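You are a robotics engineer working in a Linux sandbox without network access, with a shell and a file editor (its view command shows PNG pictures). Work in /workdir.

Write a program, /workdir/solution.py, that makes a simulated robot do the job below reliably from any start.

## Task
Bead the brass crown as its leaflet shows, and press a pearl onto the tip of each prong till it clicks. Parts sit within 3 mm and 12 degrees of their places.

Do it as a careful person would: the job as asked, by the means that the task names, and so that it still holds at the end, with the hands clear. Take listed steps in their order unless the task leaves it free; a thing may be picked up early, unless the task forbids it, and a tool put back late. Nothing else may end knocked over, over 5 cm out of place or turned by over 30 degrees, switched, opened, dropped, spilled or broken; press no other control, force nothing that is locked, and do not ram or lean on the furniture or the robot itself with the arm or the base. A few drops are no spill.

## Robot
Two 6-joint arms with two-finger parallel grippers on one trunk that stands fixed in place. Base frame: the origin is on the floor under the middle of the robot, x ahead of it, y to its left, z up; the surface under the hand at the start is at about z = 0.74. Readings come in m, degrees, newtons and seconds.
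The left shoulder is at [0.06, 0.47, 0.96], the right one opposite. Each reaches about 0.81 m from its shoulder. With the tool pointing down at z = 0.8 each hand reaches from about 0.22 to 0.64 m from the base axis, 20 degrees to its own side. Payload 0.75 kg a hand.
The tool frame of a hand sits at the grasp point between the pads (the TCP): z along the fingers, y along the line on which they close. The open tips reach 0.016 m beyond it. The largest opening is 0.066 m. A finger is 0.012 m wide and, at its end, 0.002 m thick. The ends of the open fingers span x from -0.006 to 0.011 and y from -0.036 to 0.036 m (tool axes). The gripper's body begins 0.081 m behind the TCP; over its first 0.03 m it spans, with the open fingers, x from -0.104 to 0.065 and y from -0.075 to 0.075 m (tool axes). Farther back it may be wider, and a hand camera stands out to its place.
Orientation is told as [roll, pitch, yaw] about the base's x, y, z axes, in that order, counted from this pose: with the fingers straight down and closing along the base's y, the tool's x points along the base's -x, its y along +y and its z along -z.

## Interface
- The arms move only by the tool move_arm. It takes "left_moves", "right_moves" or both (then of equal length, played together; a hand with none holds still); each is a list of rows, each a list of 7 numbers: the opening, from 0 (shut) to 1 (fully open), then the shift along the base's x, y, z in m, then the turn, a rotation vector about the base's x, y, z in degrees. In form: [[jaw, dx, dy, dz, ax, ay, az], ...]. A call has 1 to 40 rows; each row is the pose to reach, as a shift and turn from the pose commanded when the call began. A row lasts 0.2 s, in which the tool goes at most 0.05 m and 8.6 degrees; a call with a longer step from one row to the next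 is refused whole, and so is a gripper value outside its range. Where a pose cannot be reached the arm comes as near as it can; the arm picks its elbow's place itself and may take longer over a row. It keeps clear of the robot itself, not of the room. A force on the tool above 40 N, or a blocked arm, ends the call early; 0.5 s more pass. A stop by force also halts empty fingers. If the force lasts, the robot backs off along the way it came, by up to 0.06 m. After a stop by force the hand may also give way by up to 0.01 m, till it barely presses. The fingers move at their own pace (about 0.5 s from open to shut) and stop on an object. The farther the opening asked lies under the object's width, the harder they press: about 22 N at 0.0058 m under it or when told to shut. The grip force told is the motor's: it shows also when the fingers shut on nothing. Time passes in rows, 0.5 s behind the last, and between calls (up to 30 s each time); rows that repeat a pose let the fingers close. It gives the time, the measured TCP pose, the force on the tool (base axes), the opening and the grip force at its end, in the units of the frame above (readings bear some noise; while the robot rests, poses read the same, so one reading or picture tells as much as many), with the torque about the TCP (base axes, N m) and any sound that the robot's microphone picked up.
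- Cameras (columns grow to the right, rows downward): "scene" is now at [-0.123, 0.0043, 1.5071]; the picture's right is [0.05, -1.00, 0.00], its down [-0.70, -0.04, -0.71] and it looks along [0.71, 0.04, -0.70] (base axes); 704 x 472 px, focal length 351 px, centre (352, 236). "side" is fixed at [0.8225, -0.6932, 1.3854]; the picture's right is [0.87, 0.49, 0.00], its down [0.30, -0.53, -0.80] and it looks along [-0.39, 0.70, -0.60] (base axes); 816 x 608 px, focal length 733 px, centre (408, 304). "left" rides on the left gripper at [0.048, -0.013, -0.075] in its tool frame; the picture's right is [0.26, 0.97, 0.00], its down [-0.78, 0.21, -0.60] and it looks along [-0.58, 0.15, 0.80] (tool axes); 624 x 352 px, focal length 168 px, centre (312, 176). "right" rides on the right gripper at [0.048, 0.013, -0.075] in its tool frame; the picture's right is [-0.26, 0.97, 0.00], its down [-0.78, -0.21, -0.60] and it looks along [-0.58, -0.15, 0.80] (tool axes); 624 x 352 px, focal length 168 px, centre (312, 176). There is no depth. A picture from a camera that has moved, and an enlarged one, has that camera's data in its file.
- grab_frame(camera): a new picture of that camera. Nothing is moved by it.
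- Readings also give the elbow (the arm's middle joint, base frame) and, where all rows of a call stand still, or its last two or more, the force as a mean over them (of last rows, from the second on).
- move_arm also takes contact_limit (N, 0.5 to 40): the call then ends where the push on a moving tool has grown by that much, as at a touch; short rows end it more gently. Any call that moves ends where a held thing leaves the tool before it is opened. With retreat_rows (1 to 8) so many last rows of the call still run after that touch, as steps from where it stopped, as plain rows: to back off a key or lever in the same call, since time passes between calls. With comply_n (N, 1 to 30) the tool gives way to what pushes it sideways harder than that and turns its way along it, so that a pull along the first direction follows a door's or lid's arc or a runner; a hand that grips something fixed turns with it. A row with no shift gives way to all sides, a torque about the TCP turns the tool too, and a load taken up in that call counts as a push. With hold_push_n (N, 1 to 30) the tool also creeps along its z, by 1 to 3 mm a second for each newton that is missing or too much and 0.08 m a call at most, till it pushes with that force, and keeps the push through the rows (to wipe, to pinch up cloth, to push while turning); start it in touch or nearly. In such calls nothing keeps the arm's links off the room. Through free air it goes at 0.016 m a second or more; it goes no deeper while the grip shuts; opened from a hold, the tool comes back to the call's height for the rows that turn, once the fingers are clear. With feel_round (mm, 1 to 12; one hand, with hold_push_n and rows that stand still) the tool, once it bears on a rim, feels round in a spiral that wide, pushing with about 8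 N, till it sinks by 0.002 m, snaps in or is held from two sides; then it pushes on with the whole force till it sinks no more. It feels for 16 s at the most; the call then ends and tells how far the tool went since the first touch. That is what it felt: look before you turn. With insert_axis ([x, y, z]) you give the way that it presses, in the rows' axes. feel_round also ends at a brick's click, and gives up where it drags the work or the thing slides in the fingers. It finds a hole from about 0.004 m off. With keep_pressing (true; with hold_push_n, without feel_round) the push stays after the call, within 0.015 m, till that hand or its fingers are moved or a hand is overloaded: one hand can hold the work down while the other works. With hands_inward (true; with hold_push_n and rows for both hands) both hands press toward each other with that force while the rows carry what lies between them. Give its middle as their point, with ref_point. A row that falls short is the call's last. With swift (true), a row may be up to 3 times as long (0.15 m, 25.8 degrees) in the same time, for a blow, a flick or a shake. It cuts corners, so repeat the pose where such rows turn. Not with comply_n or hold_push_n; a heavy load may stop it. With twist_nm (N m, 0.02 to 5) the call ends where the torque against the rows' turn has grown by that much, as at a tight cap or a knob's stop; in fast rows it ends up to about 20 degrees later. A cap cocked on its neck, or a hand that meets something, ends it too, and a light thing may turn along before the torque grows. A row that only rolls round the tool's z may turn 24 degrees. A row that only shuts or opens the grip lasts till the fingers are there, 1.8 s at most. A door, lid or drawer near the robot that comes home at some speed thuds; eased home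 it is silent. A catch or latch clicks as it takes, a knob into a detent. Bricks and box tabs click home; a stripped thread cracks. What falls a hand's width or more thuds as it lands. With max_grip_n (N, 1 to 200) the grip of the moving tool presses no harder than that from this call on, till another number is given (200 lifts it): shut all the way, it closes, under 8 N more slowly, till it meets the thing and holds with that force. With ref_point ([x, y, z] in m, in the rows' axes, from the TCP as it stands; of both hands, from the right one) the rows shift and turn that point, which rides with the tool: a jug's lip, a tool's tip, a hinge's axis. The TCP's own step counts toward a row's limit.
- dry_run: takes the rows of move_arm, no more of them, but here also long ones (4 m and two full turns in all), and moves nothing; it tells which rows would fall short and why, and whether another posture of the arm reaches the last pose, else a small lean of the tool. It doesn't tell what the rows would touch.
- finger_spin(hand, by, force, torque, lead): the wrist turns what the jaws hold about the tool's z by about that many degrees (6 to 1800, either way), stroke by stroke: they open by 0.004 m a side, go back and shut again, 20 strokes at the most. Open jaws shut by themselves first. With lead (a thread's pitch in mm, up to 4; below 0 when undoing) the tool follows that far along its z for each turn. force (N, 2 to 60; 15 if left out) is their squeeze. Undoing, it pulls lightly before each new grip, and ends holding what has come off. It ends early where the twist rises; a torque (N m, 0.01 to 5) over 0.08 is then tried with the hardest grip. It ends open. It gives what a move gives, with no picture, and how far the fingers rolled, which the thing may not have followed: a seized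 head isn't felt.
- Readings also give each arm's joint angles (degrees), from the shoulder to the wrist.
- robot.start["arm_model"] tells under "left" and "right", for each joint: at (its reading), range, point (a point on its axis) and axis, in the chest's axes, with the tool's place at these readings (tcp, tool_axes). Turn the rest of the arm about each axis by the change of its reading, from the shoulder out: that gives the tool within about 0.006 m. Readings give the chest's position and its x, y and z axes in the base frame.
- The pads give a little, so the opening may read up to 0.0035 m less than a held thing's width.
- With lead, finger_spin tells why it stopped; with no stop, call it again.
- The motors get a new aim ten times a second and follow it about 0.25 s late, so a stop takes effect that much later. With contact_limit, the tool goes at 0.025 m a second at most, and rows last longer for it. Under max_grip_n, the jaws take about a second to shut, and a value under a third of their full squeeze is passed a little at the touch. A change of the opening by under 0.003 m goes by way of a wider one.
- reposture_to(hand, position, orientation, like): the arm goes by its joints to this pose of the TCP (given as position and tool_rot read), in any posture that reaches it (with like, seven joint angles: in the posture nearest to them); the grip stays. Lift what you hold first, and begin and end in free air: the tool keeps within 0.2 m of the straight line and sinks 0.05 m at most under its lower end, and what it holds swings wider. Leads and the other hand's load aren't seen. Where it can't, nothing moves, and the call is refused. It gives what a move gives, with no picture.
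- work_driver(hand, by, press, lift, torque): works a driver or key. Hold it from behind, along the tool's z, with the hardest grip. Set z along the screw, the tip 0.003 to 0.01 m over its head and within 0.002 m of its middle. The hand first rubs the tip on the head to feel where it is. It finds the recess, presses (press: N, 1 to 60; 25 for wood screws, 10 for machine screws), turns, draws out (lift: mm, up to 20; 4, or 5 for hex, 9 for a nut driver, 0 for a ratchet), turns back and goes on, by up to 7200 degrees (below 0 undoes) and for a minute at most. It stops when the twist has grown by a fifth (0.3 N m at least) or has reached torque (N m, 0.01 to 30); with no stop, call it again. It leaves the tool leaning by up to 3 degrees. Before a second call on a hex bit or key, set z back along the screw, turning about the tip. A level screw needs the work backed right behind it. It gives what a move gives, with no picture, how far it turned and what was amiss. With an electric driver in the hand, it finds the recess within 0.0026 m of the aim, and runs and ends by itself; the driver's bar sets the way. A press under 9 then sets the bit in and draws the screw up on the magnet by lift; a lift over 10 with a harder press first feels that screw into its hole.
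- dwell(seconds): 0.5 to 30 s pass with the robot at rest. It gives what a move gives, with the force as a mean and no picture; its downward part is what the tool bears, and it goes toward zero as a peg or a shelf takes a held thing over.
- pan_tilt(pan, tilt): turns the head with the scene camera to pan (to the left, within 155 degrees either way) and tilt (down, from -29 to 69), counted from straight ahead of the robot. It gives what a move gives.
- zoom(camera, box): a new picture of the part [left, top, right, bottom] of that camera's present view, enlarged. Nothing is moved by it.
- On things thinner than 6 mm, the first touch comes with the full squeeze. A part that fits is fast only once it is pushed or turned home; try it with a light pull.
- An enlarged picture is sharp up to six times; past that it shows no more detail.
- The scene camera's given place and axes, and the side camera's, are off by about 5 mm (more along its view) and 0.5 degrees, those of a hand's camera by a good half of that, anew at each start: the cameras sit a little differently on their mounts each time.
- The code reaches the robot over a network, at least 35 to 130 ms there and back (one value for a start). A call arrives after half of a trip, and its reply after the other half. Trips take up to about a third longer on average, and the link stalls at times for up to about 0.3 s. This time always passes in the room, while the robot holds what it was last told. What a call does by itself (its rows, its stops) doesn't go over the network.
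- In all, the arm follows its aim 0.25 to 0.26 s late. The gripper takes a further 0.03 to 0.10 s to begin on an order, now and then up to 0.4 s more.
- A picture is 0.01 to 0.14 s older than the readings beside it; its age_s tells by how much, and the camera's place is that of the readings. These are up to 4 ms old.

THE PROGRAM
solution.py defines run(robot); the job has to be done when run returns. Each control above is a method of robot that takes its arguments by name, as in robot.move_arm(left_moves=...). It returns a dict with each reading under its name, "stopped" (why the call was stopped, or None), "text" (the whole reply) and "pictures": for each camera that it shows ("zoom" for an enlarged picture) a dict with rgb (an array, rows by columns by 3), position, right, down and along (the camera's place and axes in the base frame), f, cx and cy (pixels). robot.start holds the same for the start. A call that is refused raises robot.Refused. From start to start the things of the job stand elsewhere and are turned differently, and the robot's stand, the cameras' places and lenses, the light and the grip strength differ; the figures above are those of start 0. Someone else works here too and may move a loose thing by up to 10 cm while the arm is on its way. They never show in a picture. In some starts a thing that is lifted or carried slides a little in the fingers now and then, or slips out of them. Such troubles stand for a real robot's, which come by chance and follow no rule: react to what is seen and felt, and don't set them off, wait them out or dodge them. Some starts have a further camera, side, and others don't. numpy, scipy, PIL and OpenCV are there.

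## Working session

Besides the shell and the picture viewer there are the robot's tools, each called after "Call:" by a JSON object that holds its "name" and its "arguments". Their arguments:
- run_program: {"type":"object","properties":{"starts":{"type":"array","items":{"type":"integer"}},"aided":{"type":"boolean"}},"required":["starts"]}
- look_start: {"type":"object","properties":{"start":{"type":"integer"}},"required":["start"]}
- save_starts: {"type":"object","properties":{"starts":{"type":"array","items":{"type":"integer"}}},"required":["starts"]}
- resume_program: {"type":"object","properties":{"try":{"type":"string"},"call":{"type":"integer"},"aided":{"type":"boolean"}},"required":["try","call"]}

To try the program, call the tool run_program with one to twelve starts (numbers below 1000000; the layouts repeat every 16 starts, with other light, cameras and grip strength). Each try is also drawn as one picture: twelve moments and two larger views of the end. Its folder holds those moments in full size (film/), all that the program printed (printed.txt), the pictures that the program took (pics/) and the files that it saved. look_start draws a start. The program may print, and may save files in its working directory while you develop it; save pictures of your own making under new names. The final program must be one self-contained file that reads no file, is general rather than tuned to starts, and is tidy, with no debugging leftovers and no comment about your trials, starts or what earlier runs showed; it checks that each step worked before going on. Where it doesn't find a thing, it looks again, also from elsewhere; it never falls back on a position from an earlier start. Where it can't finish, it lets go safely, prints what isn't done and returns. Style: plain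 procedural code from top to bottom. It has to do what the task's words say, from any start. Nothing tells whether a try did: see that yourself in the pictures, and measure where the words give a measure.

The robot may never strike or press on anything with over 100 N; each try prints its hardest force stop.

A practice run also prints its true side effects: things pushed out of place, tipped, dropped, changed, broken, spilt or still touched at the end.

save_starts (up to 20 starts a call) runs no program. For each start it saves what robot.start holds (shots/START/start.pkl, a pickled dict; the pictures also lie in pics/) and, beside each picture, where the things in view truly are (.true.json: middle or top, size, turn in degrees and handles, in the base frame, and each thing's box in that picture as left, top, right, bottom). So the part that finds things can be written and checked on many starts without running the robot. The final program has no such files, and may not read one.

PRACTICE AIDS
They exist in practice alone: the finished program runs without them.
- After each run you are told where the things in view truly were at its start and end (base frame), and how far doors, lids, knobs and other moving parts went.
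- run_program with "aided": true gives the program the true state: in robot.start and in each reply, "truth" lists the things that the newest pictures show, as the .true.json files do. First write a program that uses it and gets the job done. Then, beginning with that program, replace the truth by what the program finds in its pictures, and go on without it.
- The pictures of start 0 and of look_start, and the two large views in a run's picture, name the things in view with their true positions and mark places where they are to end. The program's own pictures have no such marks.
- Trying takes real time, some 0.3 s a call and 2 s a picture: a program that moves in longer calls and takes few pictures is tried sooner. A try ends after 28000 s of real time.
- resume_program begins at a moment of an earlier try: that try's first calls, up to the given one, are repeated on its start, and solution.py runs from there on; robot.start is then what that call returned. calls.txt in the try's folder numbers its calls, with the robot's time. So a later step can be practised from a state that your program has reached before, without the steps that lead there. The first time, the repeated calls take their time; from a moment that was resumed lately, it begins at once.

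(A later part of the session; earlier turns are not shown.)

```bash
cd /workdir && cat src/p2_vision.py
```

```text
# ---------------------------------------------------------------- pictures

def picture_axes(picture):
    u, _, v = np.linalg.svd(np.array([picture["right"], picture["down"], picture["along"]]).T)
    return u @ v


def camera(cell, name):
    """The calibrated pose and the lens of a camera as it stands now."""
    if name == "scene":
        return dict(cell["head"])
    arm = cell["arms"][name]
    point, axes, _ = chain(arm, arm["now"])
    return dict(arm["optics"], eye=point + axes @ arm["eye"], axes=axes @ arm["lens"])


def project(view, points):
    local = (points - view["eye"]) @ view["axes"]
    return view["f"] * local[..., :2] / np.maximum(local[..., 2:], 1e-3) + view["centre"]


def pixels_per_mm(view, points):
    return view["f"] / np.maximum((points - view["eye"]) @ view["axes"][:, 2], 1e-3) / 1000


def onto_level(view, pixels, height):
    """Where the rays through these pixels meet a level plane."""
    flat = (pixels - view["centre"]) / view["f"]
    rays = np.concatenate([flat, np.ones_like(flat[..., :1])], axis=-1) @ view["axes"].T
    return view["eye"] + rays * (height - view["eye"][2]) / np.minimum(rays[..., 2:], -1e-3)


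def snap(cell, name, points, margin):
    """An enlarged picture that shows these points with a margin around them."""
    whole = camera(cell, name)
    points = np.reshape(points, (-1, 3))
    pixels, pad = project(whole, points), 1000 * margin * pixels_per_mm(whole, points)[:, None]
    low, high, size = (pixels - pad).min(0), (pixels + pad).max(0), 2 * whole["centre"]
    span = size * np.clip(((high - low) / size).max(), 1 / 6, 1)
    low = np.clip((low + high - span) / 2, 0, size - span)
    reply = cell["robot"].zoom(camera=name, box=np.r_[low, low + span].tolist())
    take_readings(cell, reply)
    picture = reply["pictures"]["zoom"]
    view = dict(camera(cell, name), rgb=picture["rgb"], f=picture["f"],
                centre=np.array([picture["cx"], picture["cy"]]))
    note("snap", name=name, view=dict(view, rgb=None), truth=reply.get("truth"), arm=dict(cell["arms"].get(name, {})), n=cell["robot"].n)  #dbg
    return prepared(view)


def ramp(values, low, high):
    return np.clip((values - low) / (high - low), 0, 1)


def prepared(view):
    """Add a smoothed picture, and maps of how much each pixel looks like each colour."""
    smooth = cv2.GaussianBlur(view["rgb"].astype(np.float32), (0, 0), 0.7)
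    hue, sat, val = cv2.split(cv2.cvtColor(smooth / 255, cv2.COLOR_RGB2HSV))

    def tint(middle, half, soft):
        return ramp(-np.abs((hue - middle + 180) % 360 - 180), -half - soft, -half)

    glare = ramp(val, 0.93, 0.99)
    view["smooth"] = smooth
    view["hidden"] = np.zeros(hue.shape, np.float32)
    view["maps"] = {
        "brass": np.maximum(tint(49, 13, 6) * ramp(sat + 0.25 * ramp(val, 0.9, 1), 0.27, 0.42),
                            tint(55, 15, 10) * ramp(val, 0.96, 0.99)),
        "red": tint(354, 14, 10) * ramp(sat, 0.2, 0.55),
        "green": tint(142, 26, 14) * ramp(sat, 0.2, 0.5),
        "blue": tint(222, 15, 12) * ramp(sat, 0.25, 0.62),
        "yellow": tint(52, 10, 8) * ramp(sat * (1 + glare), 0.2, 0.55),
        "orange": tint(23, 8, 6) * ramp(sat, 0.55, 0.7),
        "purple": tint(277, 22, 8) * ramp(sat, 0.25, 0.4),
        "teal": tint(185, 14, 6) * ramp(sat, 0.36, 0.5),
        "wood": tint(29 + 10 * glare, 11 + 10 * glare, 6) * ramp(sat * (1 + 0.5 * glare), 0.2, 0.32),
        "white": ramp(-sat, -0.36, -0.2) * ramp(val, 0.3, 0.45),
        "blank": ramp(smooth.min(2), 244, 252),
        "finger": 1.3 * ramp(-np.log(val + 0.05), 0.35, 1.5) * ramp(-sat, -0.4, -0.25),
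        "pearl": (smooth * np.float32([1, 1.05, 1.2])).min(2) / 25,
    }
    return view


def sample(image, pixels):
    pixels = (pixels - 0.5).astype(np.float32)
    return cv2.remap(image, pixels[..., 0], pixels[..., 1], cv2.INTER_LINEAR, borderMode=cv2.BORDER_REPLICATE)


def in_sight(view, pixels):
    height, width = view["hidden"].shape
    inside = np.all((pixels > 3) & (pixels < [width - 3, height - 3]), axis=-1)
    return inside & (sample(view["hidden"], pixels[None])[0] < 0.1)


def hide(view, body):
    """Mark the pixels of a convex body, so that no other outline is sought there."""
    hull = cv2.convexHull(project(view, body).clip(-5000, 5000).astype(np.int32))
    cv2.fillConvexPoly(view["hidden"], hull, 1.0)
    cv2.polylines(view["hidden"], [hull], True, 1.0, 7)


# ---------------------------------------------------------------- models and their outlines

def silhouette(view, body, pose, count):
    """Points along the outline of a convex body, and their outward normals in the picture."""
    pixels = project(view, body @ pose[0].T + pose[1])
    ring = cv2.convexHull(pixels.astype(np.float32), returnPoints=False)[:, 0]
    ring = np.r_[ring, ring[0]]
    sides = np.diff(pixels[ring], axis=0)
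    run = np.r_[0, np.cumsum(np.linalg.norm(sides, axis=1))]
    marks = (np.arange(count) + 0.5) / count * run[-1]
    points = np.column_stack([np.interp(marks, run, body[ring, k]) for k in range(3)])
    return points, unit(sides[np.searchsorted(run, marks) - 1][:, ::-1] * [1, -1])


def part_body(kind):
    """Points on a part's surface, counted from the middle of its underside."""
    heights, radii = np.array(PROFILES[kind]) / 1000
    angles = np.radians(np.arange(0, 360, 10))
    return np.column_stack([np.outer(radii, np.cos(angles)).ravel(), np.outer(radii, np.sin(angles)).ravel(),
                            np.repeat(heights, len(angles))])


def part_height(kind):
    return PROFILES[kind][0][-1] / 1000


def part_radius(kind):
    return max(PROFILES[kind][1]) / 1000


def part_outline(view, pose, kind):
    points, normals = silhouette(view, part_body(kind), pose, 72)
    return points, normals, np.full(len(points), kind)


def finger_bodies(gap):
    return [(FINGER + [0, gap / 2, 0]) * [1, side, 1] for side in (1, -1)]


def finger_outline(view, pose, gap):
    points, normals = map(np.vstack, zip(*[silhouette(view, body, pose, 220) for body in finger_bodies(gap)]))
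    near = points[:, 2] > -0.016
    return points[near], normals[near], np.full(near.sum(), "finger")


def crown_outline(view, pose, _=None):
    """Points on the edges of the crown's gems, band, cups and prongs."""
    eye = (view["eye"] - pose[1]) @ pose[0]
    pieces = []

    def add(points, outward, across, colour):
        pieces.append((points, outward, np.cross(outward, across), np.full(len(points), colour)))

    circle = np.radians(np.arange(0, 360, 30))
    for gem in range(72):
        out = -np.array([np.cos(np.radians(5 * gem)), np.sin(np.radians(5 * gem)), 0])
        middle = 0.07586 * out - 0.01494 * UP
        sight = unit(eye - middle)
        if sight @ out > 0.35:
            side = unit(np.cross(sight, UP))
            rim = np.outer(np.cos(circle), side) + np.outer(np.sin(circle), np.cross(sight, side))
            foot = 0.985 * unit(rim - np.outer(rim @ out, out)) + 0.172 * out
            edge = np.where((rim @ out > 0.172)[:, None], rim, foot)
            add(middle + 0.00215 * edge, rim, sight, ("red", "white", "green", "white")[gem % 4])
    angles = np.radians(np.arange(0, 360, 2.5))
    out = np.c_[np.cos(angles), np.sin(angles), 0 * angles]
    out = out[np.abs(angles[:, None] - PRONG_ANGLES).min(1) > 0.13]
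    facing = (unit((eye - RING * out)[:, :2]) * out[:, :2]).sum(1)
    add(0.07536 * out[facing > 0.3] - 0.0029 * UP, -out[facing > 0.3], UP, "brass")
    add(0.07623 * out[facing < -0.15] - 0.0029 * UP, out[facing < -0.15], UP, "brass")
    for cup, length in zip(CUPS, PRONG_LENGTHS):
        sight = unit(eye - cup)
        side = unit(np.cross(sight, UP))
        shaft = cup + np.outer(np.arange(0.007, length - 0.002, 0.0017), UP)
        for sign in (1, -1):
            add(shaft + sign * 0.0012 * side, np.tile(sign * side, (len(shaft), 1)), sight, "brass")
        add(np.tile(cup + (length - 0.00015) * UP, (2, 1)), np.tile(UP, (2, 1)), sight, "brass")
        arc = np.radians([-70, -55, -40, 40, 55, 70])
        rim = np.outer(np.cos(arc), np.cross(side, UP)) + np.outer(np.sin(arc), side)
        add(cup + 0.00575 * rim, rim, UP, "brass")
    points, outward, along, colours = map(np.concatenate, zip(*pieces))

    def in_picture(direction):
        return np.subtract(*project(view, np.array([points + 1e-4 * direction, points]) @ pose[0].T + pose[1]))

    normals = unit(in_picture(along)[:, ::-1] * [1, -1])
    return points, normals * np.sign((normals * in_picture(outward)).sum(1))[:, None], colours


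# ---------------------------------------------------------------- fitting models to pictures

def slide(view, outline, detail, pose, reach):
    """Slide a model across the picture to where most of its edges show. Gives pose and share."""
    points, normals, colours = outline(view, pose, detail)
    points = points @ pose[0].T + pose[1]
    scale = np.median(pixels_per_mm(view, points))
    step = max(1, round(0.5 * scale))
    span = int(1000 * reach * scale / step)
    height, width = np.array(view["hidden"].shape) // step
    spots = (project(view, points) // step).astype(int) + span
    usable = np.all((spots >= 0) & (spots < [width + 2 * span, height + 2 * span]), axis=1)
    sectors = np.round(np.arctan2(normals[:, 1], normals[:, 0]) / np.radians(45)) % 8
    grid = np.dstack(np.meshgrid(np.arange(width), np.arange(height))) + 0.5

    def small(image):
        return cv2.resize(image[:height * step, :width * step], (width, height), interpolation=cv2.INTER_AREA)

    scores = np.zeros((2 * span + 1, 2 * span + 1), np.float32)
    for colour, sector in sorted(set(zip(colours[usable], sectors[usable]))):
        likeness = small(view["maps"][colour])
        across = max(1.2, 0.8 * scale / step) * turn(2, np.radians(45 * sector))[:2, 0]
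        falls = np.clip(sample(likeness, grid - across) - sample(likeness, grid + across), 0, 1)
        falls = cv2.GaussianBlur(falls * (1 - small(view["hidden"])), (0, 0), 0.8)
        falls = np.pad(falls, 2 * span)
        for column, row in spots[usable & (colours == colour) & (sectors == sector)]:
            scores += falls[row:row + 2 * span + 1, column:column + 2 * span + 1]
    off = np.linspace(-1, 1, 2 * span + 1)**2
    row, column = np.unravel_index((scores * (1 - 0.25 * (off + off[:, None]))).argmax(), scores.shape)
    shift = np.array([column - span, row - span, 0]) * step / scale / 1000
    return (pose[0], pose[1] + view["axes"] @ shift), scores[row, column] / len(points)


def find_edges(view, pixels, normals, colours, reach, scale):
    """Seek each outline point's edge along its normal. Gives the edges and which were found."""
    offsets = np.arange(-max(2, round(reach * scale)), max(2, round(reach * scale)) + 0.01, 0.5)

    def along(image, shift, chosen=slice(None)):
        return sample(image, pixels[chosen, None] + normals[chosen, None] * (offsets[:, None] + shift))

    contrast = np.linalg.norm(along(view["smooth"], 0.5) - along(view["smooth"], -0.5), axis=2)
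    fall = np.zeros_like(contrast)
    for colour in set(colours):
        likeness, chosen = view["maps"][colour], colours == colour
        for depth in (max(2, 0.3 * scale), max(3, 0.7 * scale)):
            fall[chosen] += (along(likeness, -depth, chosen) - along(likeness, depth, chosen)) / 2
    scores = contrast * ramp(fall, 0.15, 0.5) * np.exp(-0.5 * (offsets / (offsets[-1] + 1))**2)
    each = np.arange(len(pixels))
    window = np.clip(scores.argmax(1), 2, len(offsets) - 3)[:, None] + np.arange(-2, 3)
    peak = np.clip(window[each, contrast[each[:, None], window].argmax(1)], 1, len(offsets) - 2)
    before, top, after = (contrast[each, peak + k] for k in (-1, 0, 1))
    between = np.clip(0.5 * (before - after) / np.minimum(before - 2 * top + after, -1e-6), -1, 1)
    edges = pixels + normals * (offsets[peak] + 0.5 * between)[:, None]
    return edges, (scores.max(1) > 3) & (top >= before) & (top >= after) & in_sight(view, edges)


def fit(view, outline, detail, pose, free_turn, reaches=(2.5, 1.8, 1.2, 0.8, 0.6)):
    """Draw a model onto the edges next to it, seeking them within so many millimetres.

    free_turn (degrees) is about how far it may turn. Gives the pose, the number of outline
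    points that lie on an edge, and the number that are in sight.
    """
    first = pose
    for reach in reaches:
        points, normals, colours = outline(view, pose, detail)
        placed = points @ pose[0].T + pose[1]
        pixels, scale = project(view, placed), np.median(pixels_per_mm(view, placed))
        edges, found = find_edges(view, pixels, normals, colours, reach, scale)
        if found.sum() < 12:
            return pose, 0, len(points)
        middle = placed[found].mean(0)
        turned = spin_between(first[0], pose[0])

        def misfit(x):
            moved = (placed[found] - middle) @ spin(x[:3]).T + middle + x[3:]
            return np.r_[((project(view, moved) - edges[found]) * normals[found]).sum(1), 50 * x[3:]]

        x, noise = np.zeros(6), max(0.45, 0.2 * reach * scale)
        slopes = np.column_stack([misfit(d) - misfit(x) for d in 1e-6 * np.eye(6)]) / 1e-6
        hold = np.eye(3, 6) / np.radians(free_turn)
        for _ in range(6):
            errors = misfit(x)
            weights = 1 / np.sqrt(1 + (errors / noise)**2)
            x = x - np.linalg.lstsq(np.vstack([slopes * weights[:, None], hold]),
                                    np.r_[errors * weights, hold[:, :3] @ (x[:3] + turned)], rcond=None)[0]
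        pose = spin(x[:3]) @ pose[0], spin(x[:3]) @ (pose[1] - middle) + middle + x[3:]
    good = np.abs(misfit(x)[:-3]) < max(1.0, 0.15 * scale)
    view["fit"] = dict(pixels=pixels, edges=edges[found], good=good, errors=misfit(x)[:-3])  #dbg
    return pose, int(good.sum()), int(in_sight(view, pixels).sum())


def find_crown(view, pose, reach):
    """The crown's pose from a rough guess, trying other distances and turns, or None."""
    sight = unit(pose[1] - view["eye"])
    best, best_share = None, 0.45
    for depth, roll in itertools.product((0, -0.012, 0.012), (0, -2.5, 2.5)):
        guess = spin(np.radians(roll) * sight) @ pose[0], pose[1] + depth * sight
        guess, _ = slide(view, crown_outline, None, guess, reach)
        guess, good, seen = fit(view, crown_outline, None, guess, 3, (4, 3, 2.5, 1.8, 1.2, 0.8, 0.6))
        if good > max(80, best_share * seen):
            best, best_share = guess, good / seen
        if best_share > 0.66:
            break
    note("crownfit", pose=best, share=best_share, seen=seen)  #dbg
    return best


def fit_part(view, kind, pose, reaches=(1.5, 0.6, 0.25), sizes=range(-8, 9)):
    """Shift and size a part's outline till it runs along an edge all round, however faint.

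    Gives the pose and the share of the visible outline that lies on an edge. Where a pearl meets
    a blank white ground no edge can show, and its outline counts half.
    """
    body, shades = part_body(kind), np.log(view["smooth"] + 30)
    for reach in reaches:
        points, normals = silhouette(view, body, pose, 120)
        points = points @ pose[0].T + pose[1]
        pixels, scale = project(view, points), pixels_per_mm(view, points).mean()
        step = max(reach * scale / 8, 0.1)
        offsets = step * np.arange(-40, 41)
        rays = pixels[:, None] + normals[:, None] * offsets[:, None]

        def change(width):
            return np.linalg.norm(sample(shades, rays + normals[:, None] * width / 2)
                                  - sample(shades, rays - normals[:, None] * width / 2), axis=2)

        slope = change(max(1.0, step))
        around = np.mean([np.roll(slope, round(k / step), 1) for k in (-2.5, -1.5, 1.5, 2.5)], axis=0)
        scores = np.clip((slope - 0.6 * around) / (slope + 0.03), 0, 1) * ramp(slope, 0, 0.06)
        if kind != "pearl":
            scores *= 1 - 0.7 * sample(view["maps"][kind], rays + normals[:, None] * max(2.5, 0.3 * scale))
        seen = in_sight(view, pixels)
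        if seen.sum() < 30:
            return pose, 0
        moves = np.array(list(itertools.product(range(-8, 9), range(-8, 9), sizes)))
        picks = np.rint(moves @ np.c_[normals, np.ones(120)][seen].T).astype(int) + 40
        totals = scores[np.flatnonzero(seen), picks].mean(1)
        weights = np.clip(totals - 0.97 * totals.max(), 0, None) + 1e-9 * (totals == totals.max())
        right, down, growth = step * weights @ moves / weights.sum()
        middle = points.mean(0)
        spot = project(view, middle) + [right, down]
        depth = (middle - view["eye"]) @ view["axes"][:, 2]
        depth /= 1 + growth / ((pixels - pixels.mean(0)) * normals).sum(1).mean()
        goal = view["eye"] + depth * view["axes"] @ np.r_[(spot - view["centre"]) / view["f"], 1]
        pose = pose[0], pose[1] + goal - middle
    view["scores"] = scores  #dbg
    lost = sample(view["maps"]["blank"], (pixels + 1.5 * scale * normals)[None, seen]).mean() * (kind == "pearl")
    return pose, totals.max() + min(lost / 2, totals.max())


def lean_of(view, kind, foot, axis):
    """By how many degrees a bead is turned from upright about a level axis, going by its hole."""
    half, angles = UP * part_height(kind) / 2, np.radians(np.arange(0, 360, 20))
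    circle = np.c_[np.cos(angles), np.sin(angles), 0 * angles]
    rings = np.array([half - 0.0009 * UP + radius * circle for radius in (0.0005, 0.0012, 0.0028, 0.0034)])
    leans, contrasts = np.arange(-40, 41, 2), []
    for lean in leans:
        pixels = project(view, foot + half + rings @ spin(np.radians(lean) * axis).T)
        shades = np.log(sample(view["smooth"], pixels).mean(2) + 10)
        contrasts.append(np.percentile(shades[2:], 30) - shades[:2].mean())
    note("lean", contrasts=contrasts)  #dbg
    return leans[np.argmax(contrasts)] if max(contrasts) > 0.1 else 0
```

```bash
cd /workdir && cat src/p3_setup.py src/p4_survey.py
```

```text
# ---------------------------------------------------------------- getting ready

def optics(picture):
    return dict(f=picture["f"], centre=np.array([picture["cx"], picture["cy"]]))


def new_arm(start, name):
    point, axes = read_pose(start, name)
    picture = start["pictures"][name]
    return dict(name=name, side=SIDES[name], jaw=1.0, errors=[], toe=TOE, twist=np.eye(3), optics=optics(picture),
                eye=axes.T @ (picture["position"] - point), lens=axes.T @ picture_axes(picture))


def rest_posture(arm):
    return posture(arm, np.array([0.3, 0.47 * arm["side"], 0.95]), leaning(0, 5))


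def aim_head(cell, tilt):
    cell["robot"].pan_tilt(pan=0, tilt=tilt)
    picture = cell["robot"].grab_frame(camera="scene")["pictures"]["scene"]
    cell["head"] = dict(optics(picture), eye=np.array(picture["position"]), axes=picture_axes(picture))


def calibrate_fingers(cell, arm, tilt):
    """Find where the fingertips truly are in the hand's own picture."""
    anchor(cell, arm, posture(arm, np.array([0.33, 0.3 * arm["side"], 0.93]), leaning(-25 * arm["side"], tilt)))
    toe, axes = hand_pose(arm, arm["now"])
    view = snap(cell, arm["name"], [toe + side * 0.034 * axes[:, 1] for side in (1, -1)], 0.016)
    point, tool, _ = chain(arm, arm["now"])
    pose, _ = slide(view, finger_outline, arm["gap"], (tool @ arm["twist"], point + tool @ arm["toe"]), 0.012)
    pose, good, seen = fit(view, finger_outline, arm["gap"], pose, 0.2, (4, 2.5, 1.5, 1, 0.6, 0.4))
    say("fingers", arm["name"], good, seen, tool.T @ (pose[1] - point) - TOE)  #dbg
    if good < max(50, 0.5 * seen):
        return False
    arm["toe"], arm["twist"] = tool.T @ (pose[1] - point), tool.T @ pose[0]
    return True


def hide_hand(view, arm):
    toe, axes = hand_pose(arm, arm["now"])
    for body in finger_bodies(arm["gap"]):
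        hide(view, body @ axes.T + toe)


def calibrate_head(cell, tilt):
    """Find the crown, and correct the head camera so that it sees it level and at its height."""
    aim_head(cell, tilt)
    ahead = np.array([0.57, 0, TABLE + CUP_HEIGHT])
    seen = find_crown(snap(cell, "scene", ahead, 0.19), (np.eye(3), ahead), 0.15)
    if seen is not None:
        seen = find_crown(snap(cell, "scene", seen[1], 0.09), seen, 0.01)
    if seen is None:
        return False
    head = cell["head"]
    level = spin(0.6 * np.cross(seen[0][:, 2], UP))
    middle = head["eye"] + level @ (seen[1] - head["eye"])
    sight = unit(middle - head["eye"])
    shift = (sight + UP * sight[2]) * (ahead[2] - middle[2]) / (2 * sight[2])
    head.update(axes=level @ head["axes"], eye=head["eye"] + shift)
    cell["crown"] = turn(2, yaw_of(seen[0])), middle + shift
    cell["stand"] = middle + shift
    return True


def calibrate_hand(cell, arm, tilt):
    """Look at the crown, and correct the hand so that it sees it where the head does."""
    axes, middle = cell["crown"]
    toe = middle - 0.09 * unit((middle - shoulder(arm)) * [1, 1, 0]) + 0.085 * UP
    travel(cell, arm, posture(arm, toe, leaning(bearing(arm, toe), tilt)))
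    view = snap(cell, arm["name"], middle + CUPS @ axes.T, 0.04)
    hide_hand(view, arm)
    seen = find_crown(view, cell["crown"], 0.03)
    if seen is None:
        return False
    point, tool, _ = chain(arm, arm["now"])
    for place, turned in (("toe", "twist"), ("eye", "lens")):
        moved = middle + axes @ seen[0].T @ (point + tool @ arm[place] - seen[1])
        arm[place], arm[turned] = tool.T @ (moved - point), tool.T @ axes @ seen[0].T @ tool @ arm[turned]
    return True


# ---------------------------------------------------------------- surveying the table

def from_above(views, colour, height):
    """How much each millimetre of a level plane over the table looks like a colour."""
    x, y = np.meshgrid(GRID_X, GRID_Y, indexing="ij")
    likeness = np.zeros(x.shape, np.float32)
    for view in views:
        pixels = project(view, np.dstack([x, y, np.full(x.shape, TABLE + height)]))
        shown = np.all((pixels > 0) & (pixels < view["hidden"].shape[::-1]), axis=-1)
        likeness = np.maximum(likeness, sample(view["maps"][colour], pixels) * shown)
    return likeness


def tray_ring(inset, spacing):
    """Points around a tray, so far inside its outer edge."""
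    corners = (TRAY_HALF - inset) * np.array([[1, 1, 0], [-1, 1, 0], [-1, -1, 0], [1, -1, 0], [1, 1, 0]])
    return np.vstack([np.linspace(a, b, int(np.linalg.norm(b - a) / spacing), endpoint=False)
                      for a, b in zip(corners, corners[1:])])


def fit_tray(levels, best):
    """The x, y and yaw near these at which a tray's rim shows best, and how well it shows there."""
    for step, counts in ((0.004, (15, 20, 9)), (0.0007, (6, 6, 5))):
        guesses = best + np.array(list(itertools.product(*[range(-n, n + 1) for n in counts]))) * step * [1, 1, 9]
        x, y, yaw = guesses.T[..., None]
        scores = 0
        for wood, ring in levels:
            rows = x + ring[:, 0] * np.cos(yaw) - ring[:, 1] * np.sin(yaw) - GRID_X[0]
            columns = y + ring[:, 0] * np.sin(yaw) + ring[:, 1] * np.cos(yaw) - GRID_Y[0]
            scores = scores + sample(wood, 1000 * np.dstack([columns, rows]) + 0.5).mean(1) / len(levels)
        best = guesses[scores.argmax()]
    return best, scores.max()


def find_trays(cell, views):
    """Update the poses of the trays to the left and right of the crown, by their wooden rims."""
    levels = [(cv2.GaussianBlur(from_above(views, "wood", height), (0, 0), 1), tray_ring(inset, 0.008))
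              for height, inset in ((0.002, 0.001), (0.011, 0.0015), (0.011, 0.0065))]
    for name, side in SIDES.items():
        axes, middle = cell["trays"].get(name, (np.eye(3), cell["stand"] + [0, 0.25 * side, 0]))
        fits = [fit_tray(levels, np.r_[middle[:2], yaw_of(axes) + turned]) for turned in (0, 0.6, -0.6, 1.2, -1.2)]
        (x, y, yaw), score = max(fits, key=lambda fitted: fitted[1])
        note("trays", best=score)  #dbg
        if score > 0.45:
            cell["trays"][name] = turn(2, yaw), np.array([x, y, TABLE])


def strayed(cell, name, distance, angle):
    """Whether a tray lies farther from its first place than this, or is turned by more degrees."""
    (axes, middle), (home_axes, home) = cell["trays"][name], cell["homes"][name]
    return np.linalg.norm(middle - home) > distance or abs(np.degrees(yaw_of(home_axes.T @ axes))) > angle


def pin_under(cell, part):
    """The tray on whose pin a part may be caught and the way to that pin, or None."""
    for name, (axes, middle) in cell["trays"].items():
        for way in (middle + np.array(TRAY_PINS[name]) @ axes.T - part["foot"]) * [1, 1, 0]:
            if np.linalg.norm(way) < part_radius(part["kind"]):
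                return name, way
    return None


def refine_trays(cell):
    """The beads that the leaflet doesn't ask for sit on pins, which places their tray more finely."""
    pins = [pin_under(cell, part) for part in cell["parts"] if part["kind"] in ("orange", "purple")]
    for name, (axes, middle) in cell["trays"].items():
        ways = [way for tray, way in filter(None, pins) if tray == name]
        cell["trays"][name] = axes, middle - sum(ways) / max(len(ways), 1)
        cell["homes"].setdefault(name, cell["trays"][name])


def floor_at(cell, point):
    """The height of what a part would stand on here."""
    if np.linalg.norm((point - cell["stand"])[:2]) < STAND_RADIUS:
        return TABLE + STAND_HEIGHT
    for axes, middle in cell["trays"].values():
        if np.all(np.abs((point - middle) @ axes)[:2] < TRAY_HALF[:2]):
            return TABLE + TRAY_FLOOR
    return TABLE


def peaks(image, least):
    """The pixels of the highest peaks in a map."""
    tops = (image == cv2.dilate(image, np.ones((15, 15)))) & (image > least)
    return list(np.argwhere(tops)[np.argsort(-image[tops])][:40, ::-1] + 0.5)


def blobs(view, kind):
    """Pixels at which a round patch of a part's colour and size stands out from its ground.

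    On a ground as bright as itself, a pearl stands out only from the shade at its foot.
    """
    height, width = view["hidden"].shape
    size = 1000 * part_radius(kind) * pixels_per_mm(view, onto_level(view, np.array([width, height]) / 2, TABLE))
    likeness = 4 * np.log(view["maps"][kind] + 1) if kind == "pearl" else view["maps"][kind]
    soft, middle = (cv2.GaussianBlur(likeness, (0, 0), share * size) for share in (0.2, 0.45))

    def around(radius):
        steps = [np.rint(radius * size * turn(2, angle)[:2, 0]).astype(int) for angle in np.radians(np.arange(0, 360, 30))]
        return np.sort([np.roll(soft, step, (0, 1)) for step in steps], axis=0)

    pixels = peaks(middle - around(1.6)[-3], 0.08 if kind == "pearl" else 0.3)
    if kind == "pearl":
        pixels += peaks((middle - around(1.25)[3]) * (around(3)[1] > middle - 0.3) * view["maps"]["blank"], 0.08)
    return pixels


def on_table(cell, point):
    """Whether a point lies on the open table, short of the leaflet and the pouches."""
    ahead, aside = (point - cell["stand"])[:2]
    return point[0] > 0.22 and abs(point[1]) < 0.6 and ahead < (0.13 if abs(aside) < 0.2 else 0.165)


def candidates(cell, view, kind):
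    """Every patch of a picture that may be a loose part of a kind, scored by how like one it is."""
    found, half = [], UP * part_height(kind) / 2
    for pixel in blobs(view, kind):
        guess = onto_level(view, pixel, TABLE + 0.003 + half[2])
        if not on_table(cell, guess):
            continue
        level = floor_at(cell, guess) + half[2]
        pose, share = fit_part(view, kind, (np.eye(3), onto_level(view, pixel, level) - half), (3, 3, 1))
        pixel = project(view, pose[1] + half)
        middle = onto_level(view, pixel, level)
        size = np.linalg.norm(middle - view["eye"]) / np.linalg.norm(pose[1] + half - view["eye"])
        inner = pixel + np.array([[[0, 0], [3, 3], [-3, 3], [3, -3], [-3, -3], [0, 5], [5, 0], [-5, 0]]])
        score = share * np.median(sample(view["maps"]["white" if kind == "pearl" else kind], inner)) - abs(np.log(size))
        score -= 0.1 * (level > TABLE + STAND_HEIGHT)
        score -= 0.15 * sum(np.linalg.norm(place - middle + half) < 0.008 for place in cell["empty"])
        if not on_crown(cell, view, middle):
            found.append(dict(kind=kind, foot=middle - half, score=score))
    return found


def shows_clearly(part):
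    """Glints look like pearls and brass like the yellow bead, so these two need a higher score."""
    return part["score"] > (0.47 if part["kind"] in ("pearl", "yellow") else 0.35)


def lacking(cell, kind):
    """How many parts of a kind are still to go onto the crown."""
    return sum(list(step.values()).count(kind) for step in STEPS) - sum(stack.count(kind) for stack in cell["stacks"])


def surplus(cell, parts, kind):
    return sum(part["kind"] == kind for part in parts) - lacking(cell, kind)


def credible(cell, found):
    """Of the candidates, best first: all clear ones, and faint ones only to make up the number."""
    parts = []
    for part in sorted(found, key=lambda part: -part["score"]):
        needed = part["score"] > 0.25 and surplus(cell, parts, part["kind"]) < 0
        if (shows_clearly(part) or needed) and all(np.linalg.norm(part["foot"] - other["foot"]) > 0.012 for other in parts):
            parts.append(part)
    return parts


def on_crown(cell, view, point):
    """Whether a point lies on the line of sight to one of the parts that are already threaded."""
    return any(np.linalg.norm(np.cross(foot + UP * part_height(kind) / 2 - point, unit(point - view["eye"]))) < 0.007
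               for kind, foot in threaded(cell, cell["crown"]))


def threaded(cell, crown):
    """The kind and the foot of every part on the prongs."""
    return [(kind, seat(crown, prong, stack[:k])) for prong, stack in enumerate(cell["stacks"])
            for k, kind in enumerate(stack)]


def seat(crown, prong, stack):
    return crown[1] + crown[0] @ (CUPS[prong] + UP * sum(part_height(kind) - 0.0003 for kind in stack))


def prong_tip(crown, prong):
    return crown[1] + crown[0] @ (CUPS[prong] + UP * PRONG_LENGTHS[prong])


def posts(points, radius, top):
    """Obstacles are upright cylinders: rows of x, y, radius and the height of the top."""
    points = np.reshape(points, (-1, 3))
    return np.column_stack([points[:, :2], np.full(len(points), radius), np.broadcast_to(top, len(points))])


def find_furniture(cell, views):
    """The trays, the cloth pouches, the crown's stand and the leaflet behind it, as obstacles."""
    pieces = [posts(cell["stand"], STAND_RADIUS, TABLE + STAND_HEIGHT)]
    for name, (axes, middle) in cell["trays"].items():
        pieces.append(posts(tray_ring(0.004, 0.004) @ axes.T + middle, 0.0042, TABLE + TRAY_RIM))
        pieces.append(posts(np.array(TRAY_PINS[name]) @ axes.T + middle, 0.0005, TABLE + TRAY_FLOOR + 0.004))
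    cloth = np.maximum(from_above(views, "teal", 0.003), from_above(views, "purple", 0.003)) > 0.5
    rows, columns = 8 * np.argwhere(cv2.erode(cloth.astype(np.uint8), np.ones((7, 7)))[::8, ::8]).T
    behind = GRID_X[rows] > cell["stand"][0] + 0.09
    pieces.append(posts(np.c_[GRID_X[rows], GRID_Y[columns], 0 * rows][behind], 0.005, TABLE + 0.025))
    for height, across in itertools.product(np.arange(0.03, 0.25, 0.04), np.arange(-0.26, 0.27, 0.02)):
        pieces.append(posts(cell["stand"] + [0.16 + 0.4 * height, across, 0], 0.015, TABLE + height))
    return np.vstack(pieces)


def survey(cell):
    """With both arms out of the way, map the table from the head."""
    for arm in cell["arms"].values():
        rest(cell, arm)
    views = [snap(cell, "scene", list(itertools.product((0.28, 0.78), (y - 0.2, y + 0.2), [TABLE])), 0)
             for y in (0.38, 0, -0.38)]
    find_trays(cell, views)
    cell["parts"] = credible(cell, [part for view in views for kind in PROFILES for part in candidates(cell, view, kind)])
    refine_trays(cell)
    cell["furniture"] = find_furniture(cell, views)
    say("survey", " ".join(p["kind"][:2] + "%d" % (100 * p["score"]) for p in cell["parts"]))  #dbg
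    note("survey", parts=[dict(p) for p in cell["parts"]], trays=dict(cell["trays"]), furniture=cell["furniture"], crown=cell["crown"], stand=cell["stand"])  #dbg


def search_by_hand(cell):
    """While parts are missing from the map, look over the table with the hands' cameras."""
    for arm, (x, y) in itertools.product(cell["arms"].values(), ((0.63, 0.12), (0.63, 0.38), (0.42, 0.38), (0.42, 0.12))):
        clear = list(filter(shows_clearly, cell["parts"]))
        missing = [kind for kind in PROFILES if surplus(cell, clear, kind) < 0]
        place = np.array([x, y * arm["side"], TABLE])
        toe = place - 0.19 * unit((place - shoulder(arm)) * [1, 1, 0]) + 0.15 * UP
        joints = posture(arm, toe, leaning(bearing(arm, place), -10))
        if missing and joints is not None and travel(cell, arm, joints, 1):
            view = snap(cell, arm["name"], place, 0.14)
            hide_hand(view, arm)
            found = [dict(part, doubt=0.035) for kind in missing for part in candidates(cell, view, kind)
                     if all(np.linalg.norm(part["foot"] - other["foot"]) > (0.04 if other["kind"] == kind else 0.02)
                            for other in cell["parts"])]
            say("search", arm["name"], place, *[(p["kind"], p["foot"].round(3), round(float(p["score"]), 2)) for p in found if p["score"] > 0.3])  #dbg
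            cell["parts"] = credible(cell, cell["parts"] + found)
```

```bash
cd /workdir && cat src/p5_plan.py
```

```text
# ---------------------------------------------------------------- choosing grips and paths

def obstacles(cell, but_part=None, but_prong=None):
    """All that a hand must keep clear of, without the part or the prong that it works on."""
    crown = cell["crown"]
    angles = np.radians(np.arange(0, 360, 3))
    band = crown[1] + RING * np.c_[np.cos(angles), np.sin(angles), 0 * angles]
    pieces = [cell["furniture"], posts(band, 0.002, crown[1][2] - 0.003)]
    things = [(part["kind"], part["foot"]) for part in cell["parts"] if part is not but_part]
    for prong, stack in enumerate(cell["stacks"]):
        if prong != but_prong:
            tip = prong_tip(crown, prong)
            pieces += [posts(tip, 0.0012, tip[2]), posts(tip, 0.006, crown[1][2])]
            things += [(kind, seat(crown, prong, stack[:k])) for k, kind in enumerate(stack)]
    for kind, foot in things:
        for width, height in ((1, 0.75), (0.75, 1)):
            pieces.append(posts(foot, width * part_radius(kind), foot[2] + height * part_height(kind)))
    return np.vstack(pieces)


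def hand_points(gaps):
    """Points on the edges of a hand, from its toe and in its axes, with the fingers at these gaps."""
    depths = np.array([0, 2, 4, 7, 10, 14, 19, 25, 32, 40, 52, 66, 80]) / 1000
    edges = [np.c_[np.interp(depths, (0, 0.04, 0.08), xs), np.interp(depths, (0, 0.04, 0.08), ys), -depths]
             for xs, ys in FINGER_EDGES]
    finger = np.vstack(edges + [[[-0.003, 0.0015, 0], [-0.0065, 0.0015, 0]]])
    fingers = [(finger + [0, gap / 2, 0]) * [1, side, 1] for gap in gaps for side in (1, -1)]
    body = [(x, y, z) for x, half, z in BODY_EDGES for y in np.linspace(-half, half, int(half / 0.006) + 1)]
    return np.vstack(fingers + [body])


def clearance(toe, axes, points, walls):
    """The least room that a hand has; its far parts need more, as their place is less sure."""
    placed = toe + points @ axes.T
    doubt = 0.06 * np.linalg.norm(points, axis=1)
    room = np.min((placed[:, 2] - TABLE - doubt)[doubt > 0.004])
    low = placed[:, 2] - doubt < walls[:, 3].max(initial=0) + 0.02
    near = np.all((walls[:, :2] + walls[:, 2:3] + 0.02 > placed[:, :2].min(0))
                  & (walls[:, :2] - walls[:, 2:3] - 0.02 < placed[:, :2].max(0)), axis=1)
    placed, doubt, walls = placed[low], doubt[low], walls[near]
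    aside = np.hypot(placed[:, :1] - walls[:, 0], placed[:, 1:2] - walls[:, 1]) - walls[:, 2]
    above = placed[:, 2:] - walls[:, 3]
    gaps = np.hypot(aside.clip(0), above.clip(0)) + np.maximum(aside, above).clip(max=0)
    return min(room, np.min(gaps - doubt[:, None], initial=1))


def make_grip(arm, kind, foot, heading, tilt, spare, walls):
    """A grip with a part's waist well within the fingertips. It costs more the less room the hand has."""
    ahead, axes, width = turn(2, np.radians(heading))[:, 0], leaning(heading, tilt), 2 * part_radius(kind)
    offset = 0.0007 * UP - (part_height(kind) / 2 - 0.0007) * np.tan(np.radians(45 - tilt)) * ahead
    beyond = 0.012 * unit((foot - shoulder(arm)) * [1, 1, 0])
    if any(posture(arm, foot + offset + beyond + lift * UP, axes) is None for lift in (0, 0.05)):
        return NO_WAY
    sight = np.linspace(axes.T @ (0.005 * UP - offset), arm["eye"] - arm["toe"], 20)[2:10]
    points = np.vstack([hand_points((width, width + spare, width + 2 * spare)), sight])
    room = clearance(foot + offset, axes, points, above_floor(walls, foot))
    return dict(cost=0.5 * max(0, 4.5 - 1000 * room)**2, arm=arm, heading=heading, tilt=tilt, foot=foot, offset=offset,
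                room=room,  #dbg
                joints=posture(arm, foot + offset, axes), jaw=(width + 2 * spare) / FULL_GAP)


def above_floor(walls, foot):
    """For a part on the table, a tray or the stand, only what rises above that is in the way."""
    return walls[walls[:, 3] > foot[2] + 0.002] if foot[2] < TABLE + CUP_HEIGHT - 0.01 else walls


def dearer(option, extra):
    return dict(option, cost=option["cost"] + extra)


def cheapest(options):
    return min(options, key=lambda option: option["cost"], default=NO_WAY)


def best_grip(arm, kind, foot, tilt, walls, spares, failed=()):
    """The heading and the opening at which a leaning hand has the most room around a part."""
    best = NO_WAY
    for offset, spare in itertools.product(sorted(range(-80, 81, 8), key=abs), spares):
        heading = bearing(arm, foot) + offset
        cost = (offset / 28)**2 + 350 * (spares[0] - spare)
        cost += sum(12 * np.exp(-((heading - other) / 15)**2) for other in failed)
        if cost < best["cost"]:
            best = cheapest([best, dearer(make_grip(arm, kind, foot, heading, tilt, spare, walls), cost)])
    return best


def pick_grips(cell, arm, part, tilts):
    """A part's best grip at each tilt, away from the headings that have failed on it."""
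    walls = obstacles(cell, but_part=part)
    failed = [heading for place, name, heading in cell["failed"]
              if name == arm["name"] and np.linalg.norm(place - part["foot"]) < 0.008]
    return [best_grip(arm, part["kind"], part["foot"], tilt, walls, (0.008, 0.005, 0.003), failed) for tilt in tilts]


def room_at(walls, spot):
    return np.min(np.linalg.norm(walls[:, :2] - spot[:2], axis=1) - walls[:, 2])


def free_spots(walls, near):
    """Places on the bare table in front of the crown, the nearest first."""
    spots = [np.array([x, y, TABLE]) for x in np.arange(0.31, 0.46, 0.035) for y in np.arange(-0.35, 0.36, 0.035)]
    return sorted((spot for spot in spots if room_at(walls, spot) > 0.035), key=lambda spot: np.linalg.norm(spot - near))


def plan_relay(cell, part, taker):
    """How to move a part to a free spot from which an arm can take it to the crown."""
    kind, walls, options = part["kind"], obstacles(cell, but_part=part), []
    for giver in cell["arms"].values():
        take = cheapest(dearer(grip, ((tilt - 30) / 12)**2)
                        for grip, tilt in zip(pick_grips(cell, giver, part, TABLE_TILTS), TABLE_TILTS))
        for spot in free_spots(walls, part["foot"]):
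            cost = take["cost"] + 6 * np.linalg.norm(spot - part["foot"])
            if cost < cheapest(options)["cost"]:
                leave = best_grip(giver, kind, spot, take["tilt"], walls, (0.005,))
                retake = best_grip(taker, kind, spot, CROWN_TILTS[1], walls, (0.008,))
                options.append(dict(cost=cost + leave["cost"] + retake["cost"], part=part, take=take, leave=leave))
    return cheapest(options)


def plan_return(cell, name):
    """A grip on a tray's rim, as wide as for a pearl, both where the tray is and where it belongs."""
    walls, options = obstacles(cell), []
    for arm, edge, along, way, tilt in itertools.product(cell["arms"].values(), range(4), (-0.04, 0, 0.04), (90, -90),
                                                         (7, 16, 25, 34)):
        side = turn(2, edge * np.pi / 2)
        spot = side @ [TRAY_HALF[edge % 2] - 0.004, along, TRAY_RIM - 0.002]
        take, leave = (make_grip(arm, "pearl", middle + axes @ spot, np.degrees(yaw_of(axes @ side)) + way, tilt, 0.007, walls)
                       for axes, middle in (cell["trays"][name], cell["homes"][name]))
        if take["cost"] + leave["cost"] < np.inf:
            winding = np.abs(take["joints"] - leave["joints"]).max() + np.abs(take["joints"][3::2]).max() / 2
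            cost = take["cost"] + leave["cost"] + (tilt / 12)**2 + (winding / 40)**2 + 20 * abs(along)
            options.append(dict(cost=cost, take=take, leave=leave))
    return cheapest(options)


def plan_loosening(cell, part):
    """How to draw a part off a pin with a steep hand, and to set it down only a short way off.

    A part that is caught turns the tray till two of its ten flats lie on the pads, so the grips keep
    to those flats. By turns they close firmly along the line to the pin and lightly across it.
    """
    kind, foot, walls = part["kind"], part["foot"], obstacles(cell, but_part=part)
    tray, way = pin_under(cell, part)
    tries, take = cell["loosened"].count(kind), NO_WAY
    if tries >= 14 or strayed(cell, tray, 0.04, 25):
        return NO_WAY
    for arm, tilt, flat in itertools.product(cell["arms"].values(), range(4, 47, 3), range(0, 360, 36)):
        heading, askew = np.degrees(np.arctan2(way[1], way[0])) + flat, (flat + 90 * tries) % 180 - 90
        cost = (askew / 18)**2 + ((tilt - 8) / 6)**2 + ((heading - bearing(arm, foot) + 180) % 360 - 180)**2 / 60**2
        if cost < take["cost"]:
            take = cheapest([take, dearer(make_grip(arm, kind, foot, heading, tilt, 0.006, walls), cost)])
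    if take["cost"] == np.inf:
        return NO_WAY
    deep = UP * part_height(kind) / 2 + leaning(take["heading"], take["tilt"]) @ [0.0077, 0, 0.0072]
    take["offset"] = np.r_[deep[:2], max(deep[2], take["offset"][2])]
    leaves = []
    for length, angle in itertools.product((0.012, 0.016, 0.02), np.radians(np.arange(0, 360, 20))):
        spot = foot + length * turn(2, angle)[:, 0]
        if room_at(above_floor(walls, foot), spot) > part_radius(kind) + 0.005:
            leaves.append(dearer(make_grip(take["arm"], kind, spot, take["heading"], take["tilt"], 0.005, walls), 100 * length))
    leave = cheapest(leaves)
    return dict(cost=take["cost"] + leave["cost"], part=part, take=take, leave=leave, tray=tray,
                force=LIGHT_GRIP if tries % 2 else FULL_GRIP)


def plan_next(cell, wanted):
    """The easiest next move toward filling these prongs: onto one, to a free spot or off a pin."""
    direct, takers, takes = [], {}, {}
    parts = [part for kind in sorted(set(wanted.values()))
             for part in [part for part in cell["parts"] if part["kind"] == kind][:lacking(cell, kind)]]
    pinned = [part for part in parts if pin_under(cell, part)]
    parts = [part for part in parts if not pin_under(cell, part)]
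    for (prong, kind), arm in itertools.product(wanted.items(), cell["arms"].values()):
        if arm["side"] * (prong - 3) > 0:
            continue
        goal = seat(cell["crown"], prong, cell["stacks"][prong]) + UP * LAST_SLIDE * (kind != "pearl")
        walls = obstacles(cell, but_prong=prong)
        leaves = [best_grip(arm, kind, goal, tilt, walls, (0.004, 0.002)) for tilt in CROWN_TILTS]
        if cheapest(leaves)["cost"] < takers.get(prong, (np.inf,))[0]:
            takers[prong] = cheapest(leaves)["cost"], arm
        for index, part in enumerate(parts):
            if part["kind"] != kind or cheapest(leaves)["cost"] == np.inf:
                continue
            if (index, arm["name"]) not in takes:
                takes[index, arm["name"]] = pick_grips(cell, arm, part, CROWN_TILTS)
            for take, leave, tilt in zip(takes[index, arm["name"]], leaves, CROWN_TILTS):
                cost = take["cost"] + leave["cost"] + ((tilt - 38) / 6)**2
                order = 2 * (arm is not cell["busy"]) - 4 * arm["side"] * part["foot"][1] - 0.5 * (prong == 3)
                direct.append(dict(cost=cost + order, effort=cost, part=part, take=take, leave=leave, prong=prong))
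    easy = cheapest(option for option in direct if option["effort"] < 7)
    if easy["cost"] < np.inf:
        return easy
    options = [dict(option, cost=option["effort"]) for option in direct]
    for part in parts:
        needy = [takers[prong] for prong in takers if wanted[prong] == part["kind"]]
        if needy and part.get("relayed", 0) < 2:
            effort, taker = min(needy, key=lambda need: need[0])
            options.append(dearer(plan_relay(cell, part, taker), effort + 4))
    return cheapest(options + [dearer(plan_loosening(cell, part), 30) for part in pinned])


def clear_path(cell, arm, goal, jaw):
    """Postures that lead to a goal over a path that is no higher than it needs to be."""
    ends = arm["now"], goal
    heights = [hand_pose(arm, end)[0][2] for end in ends]
    points, walls = hand_points((arm["gap"], FULL_GAP * (jaw or 0))), obstacles(cell)
    for height in np.arange(TABLE + 0.04, TABLE + 0.15, 0.01):
        start, end = (shifted(arm, joints, UP * max(0, height - z)) for joints, z in zip(ends, heights))
        if all(clearance(*hand_pose(arm, joints), points, walls) > 0.014 for joints in stretch(arm, start, end, 0.012)):
            break
    note("travel", height=height)  #dbg
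    return [start] * int(height > heights[0]) + [end] + [goal] * int(height > heights[1])


def travel(cell, arm, goal, jaw=None):
    """Go to a posture with the other arm out of the way. A move that ends early is taken up once more."""
    for other in cell["arms"].values():
        if other is not arm and other is cell["busy"]:
            rest(cell, other)
    cell["busy"] = arm
    return any(move(cell, arm, clear_path(cell, arm, goal, jaw), jaw) for _ in range(2))


def rest(cell, arm):
    if arm is cell["busy"]:
        travel(cell, arm, rest_posture(arm))
        cell["busy"] = None
```

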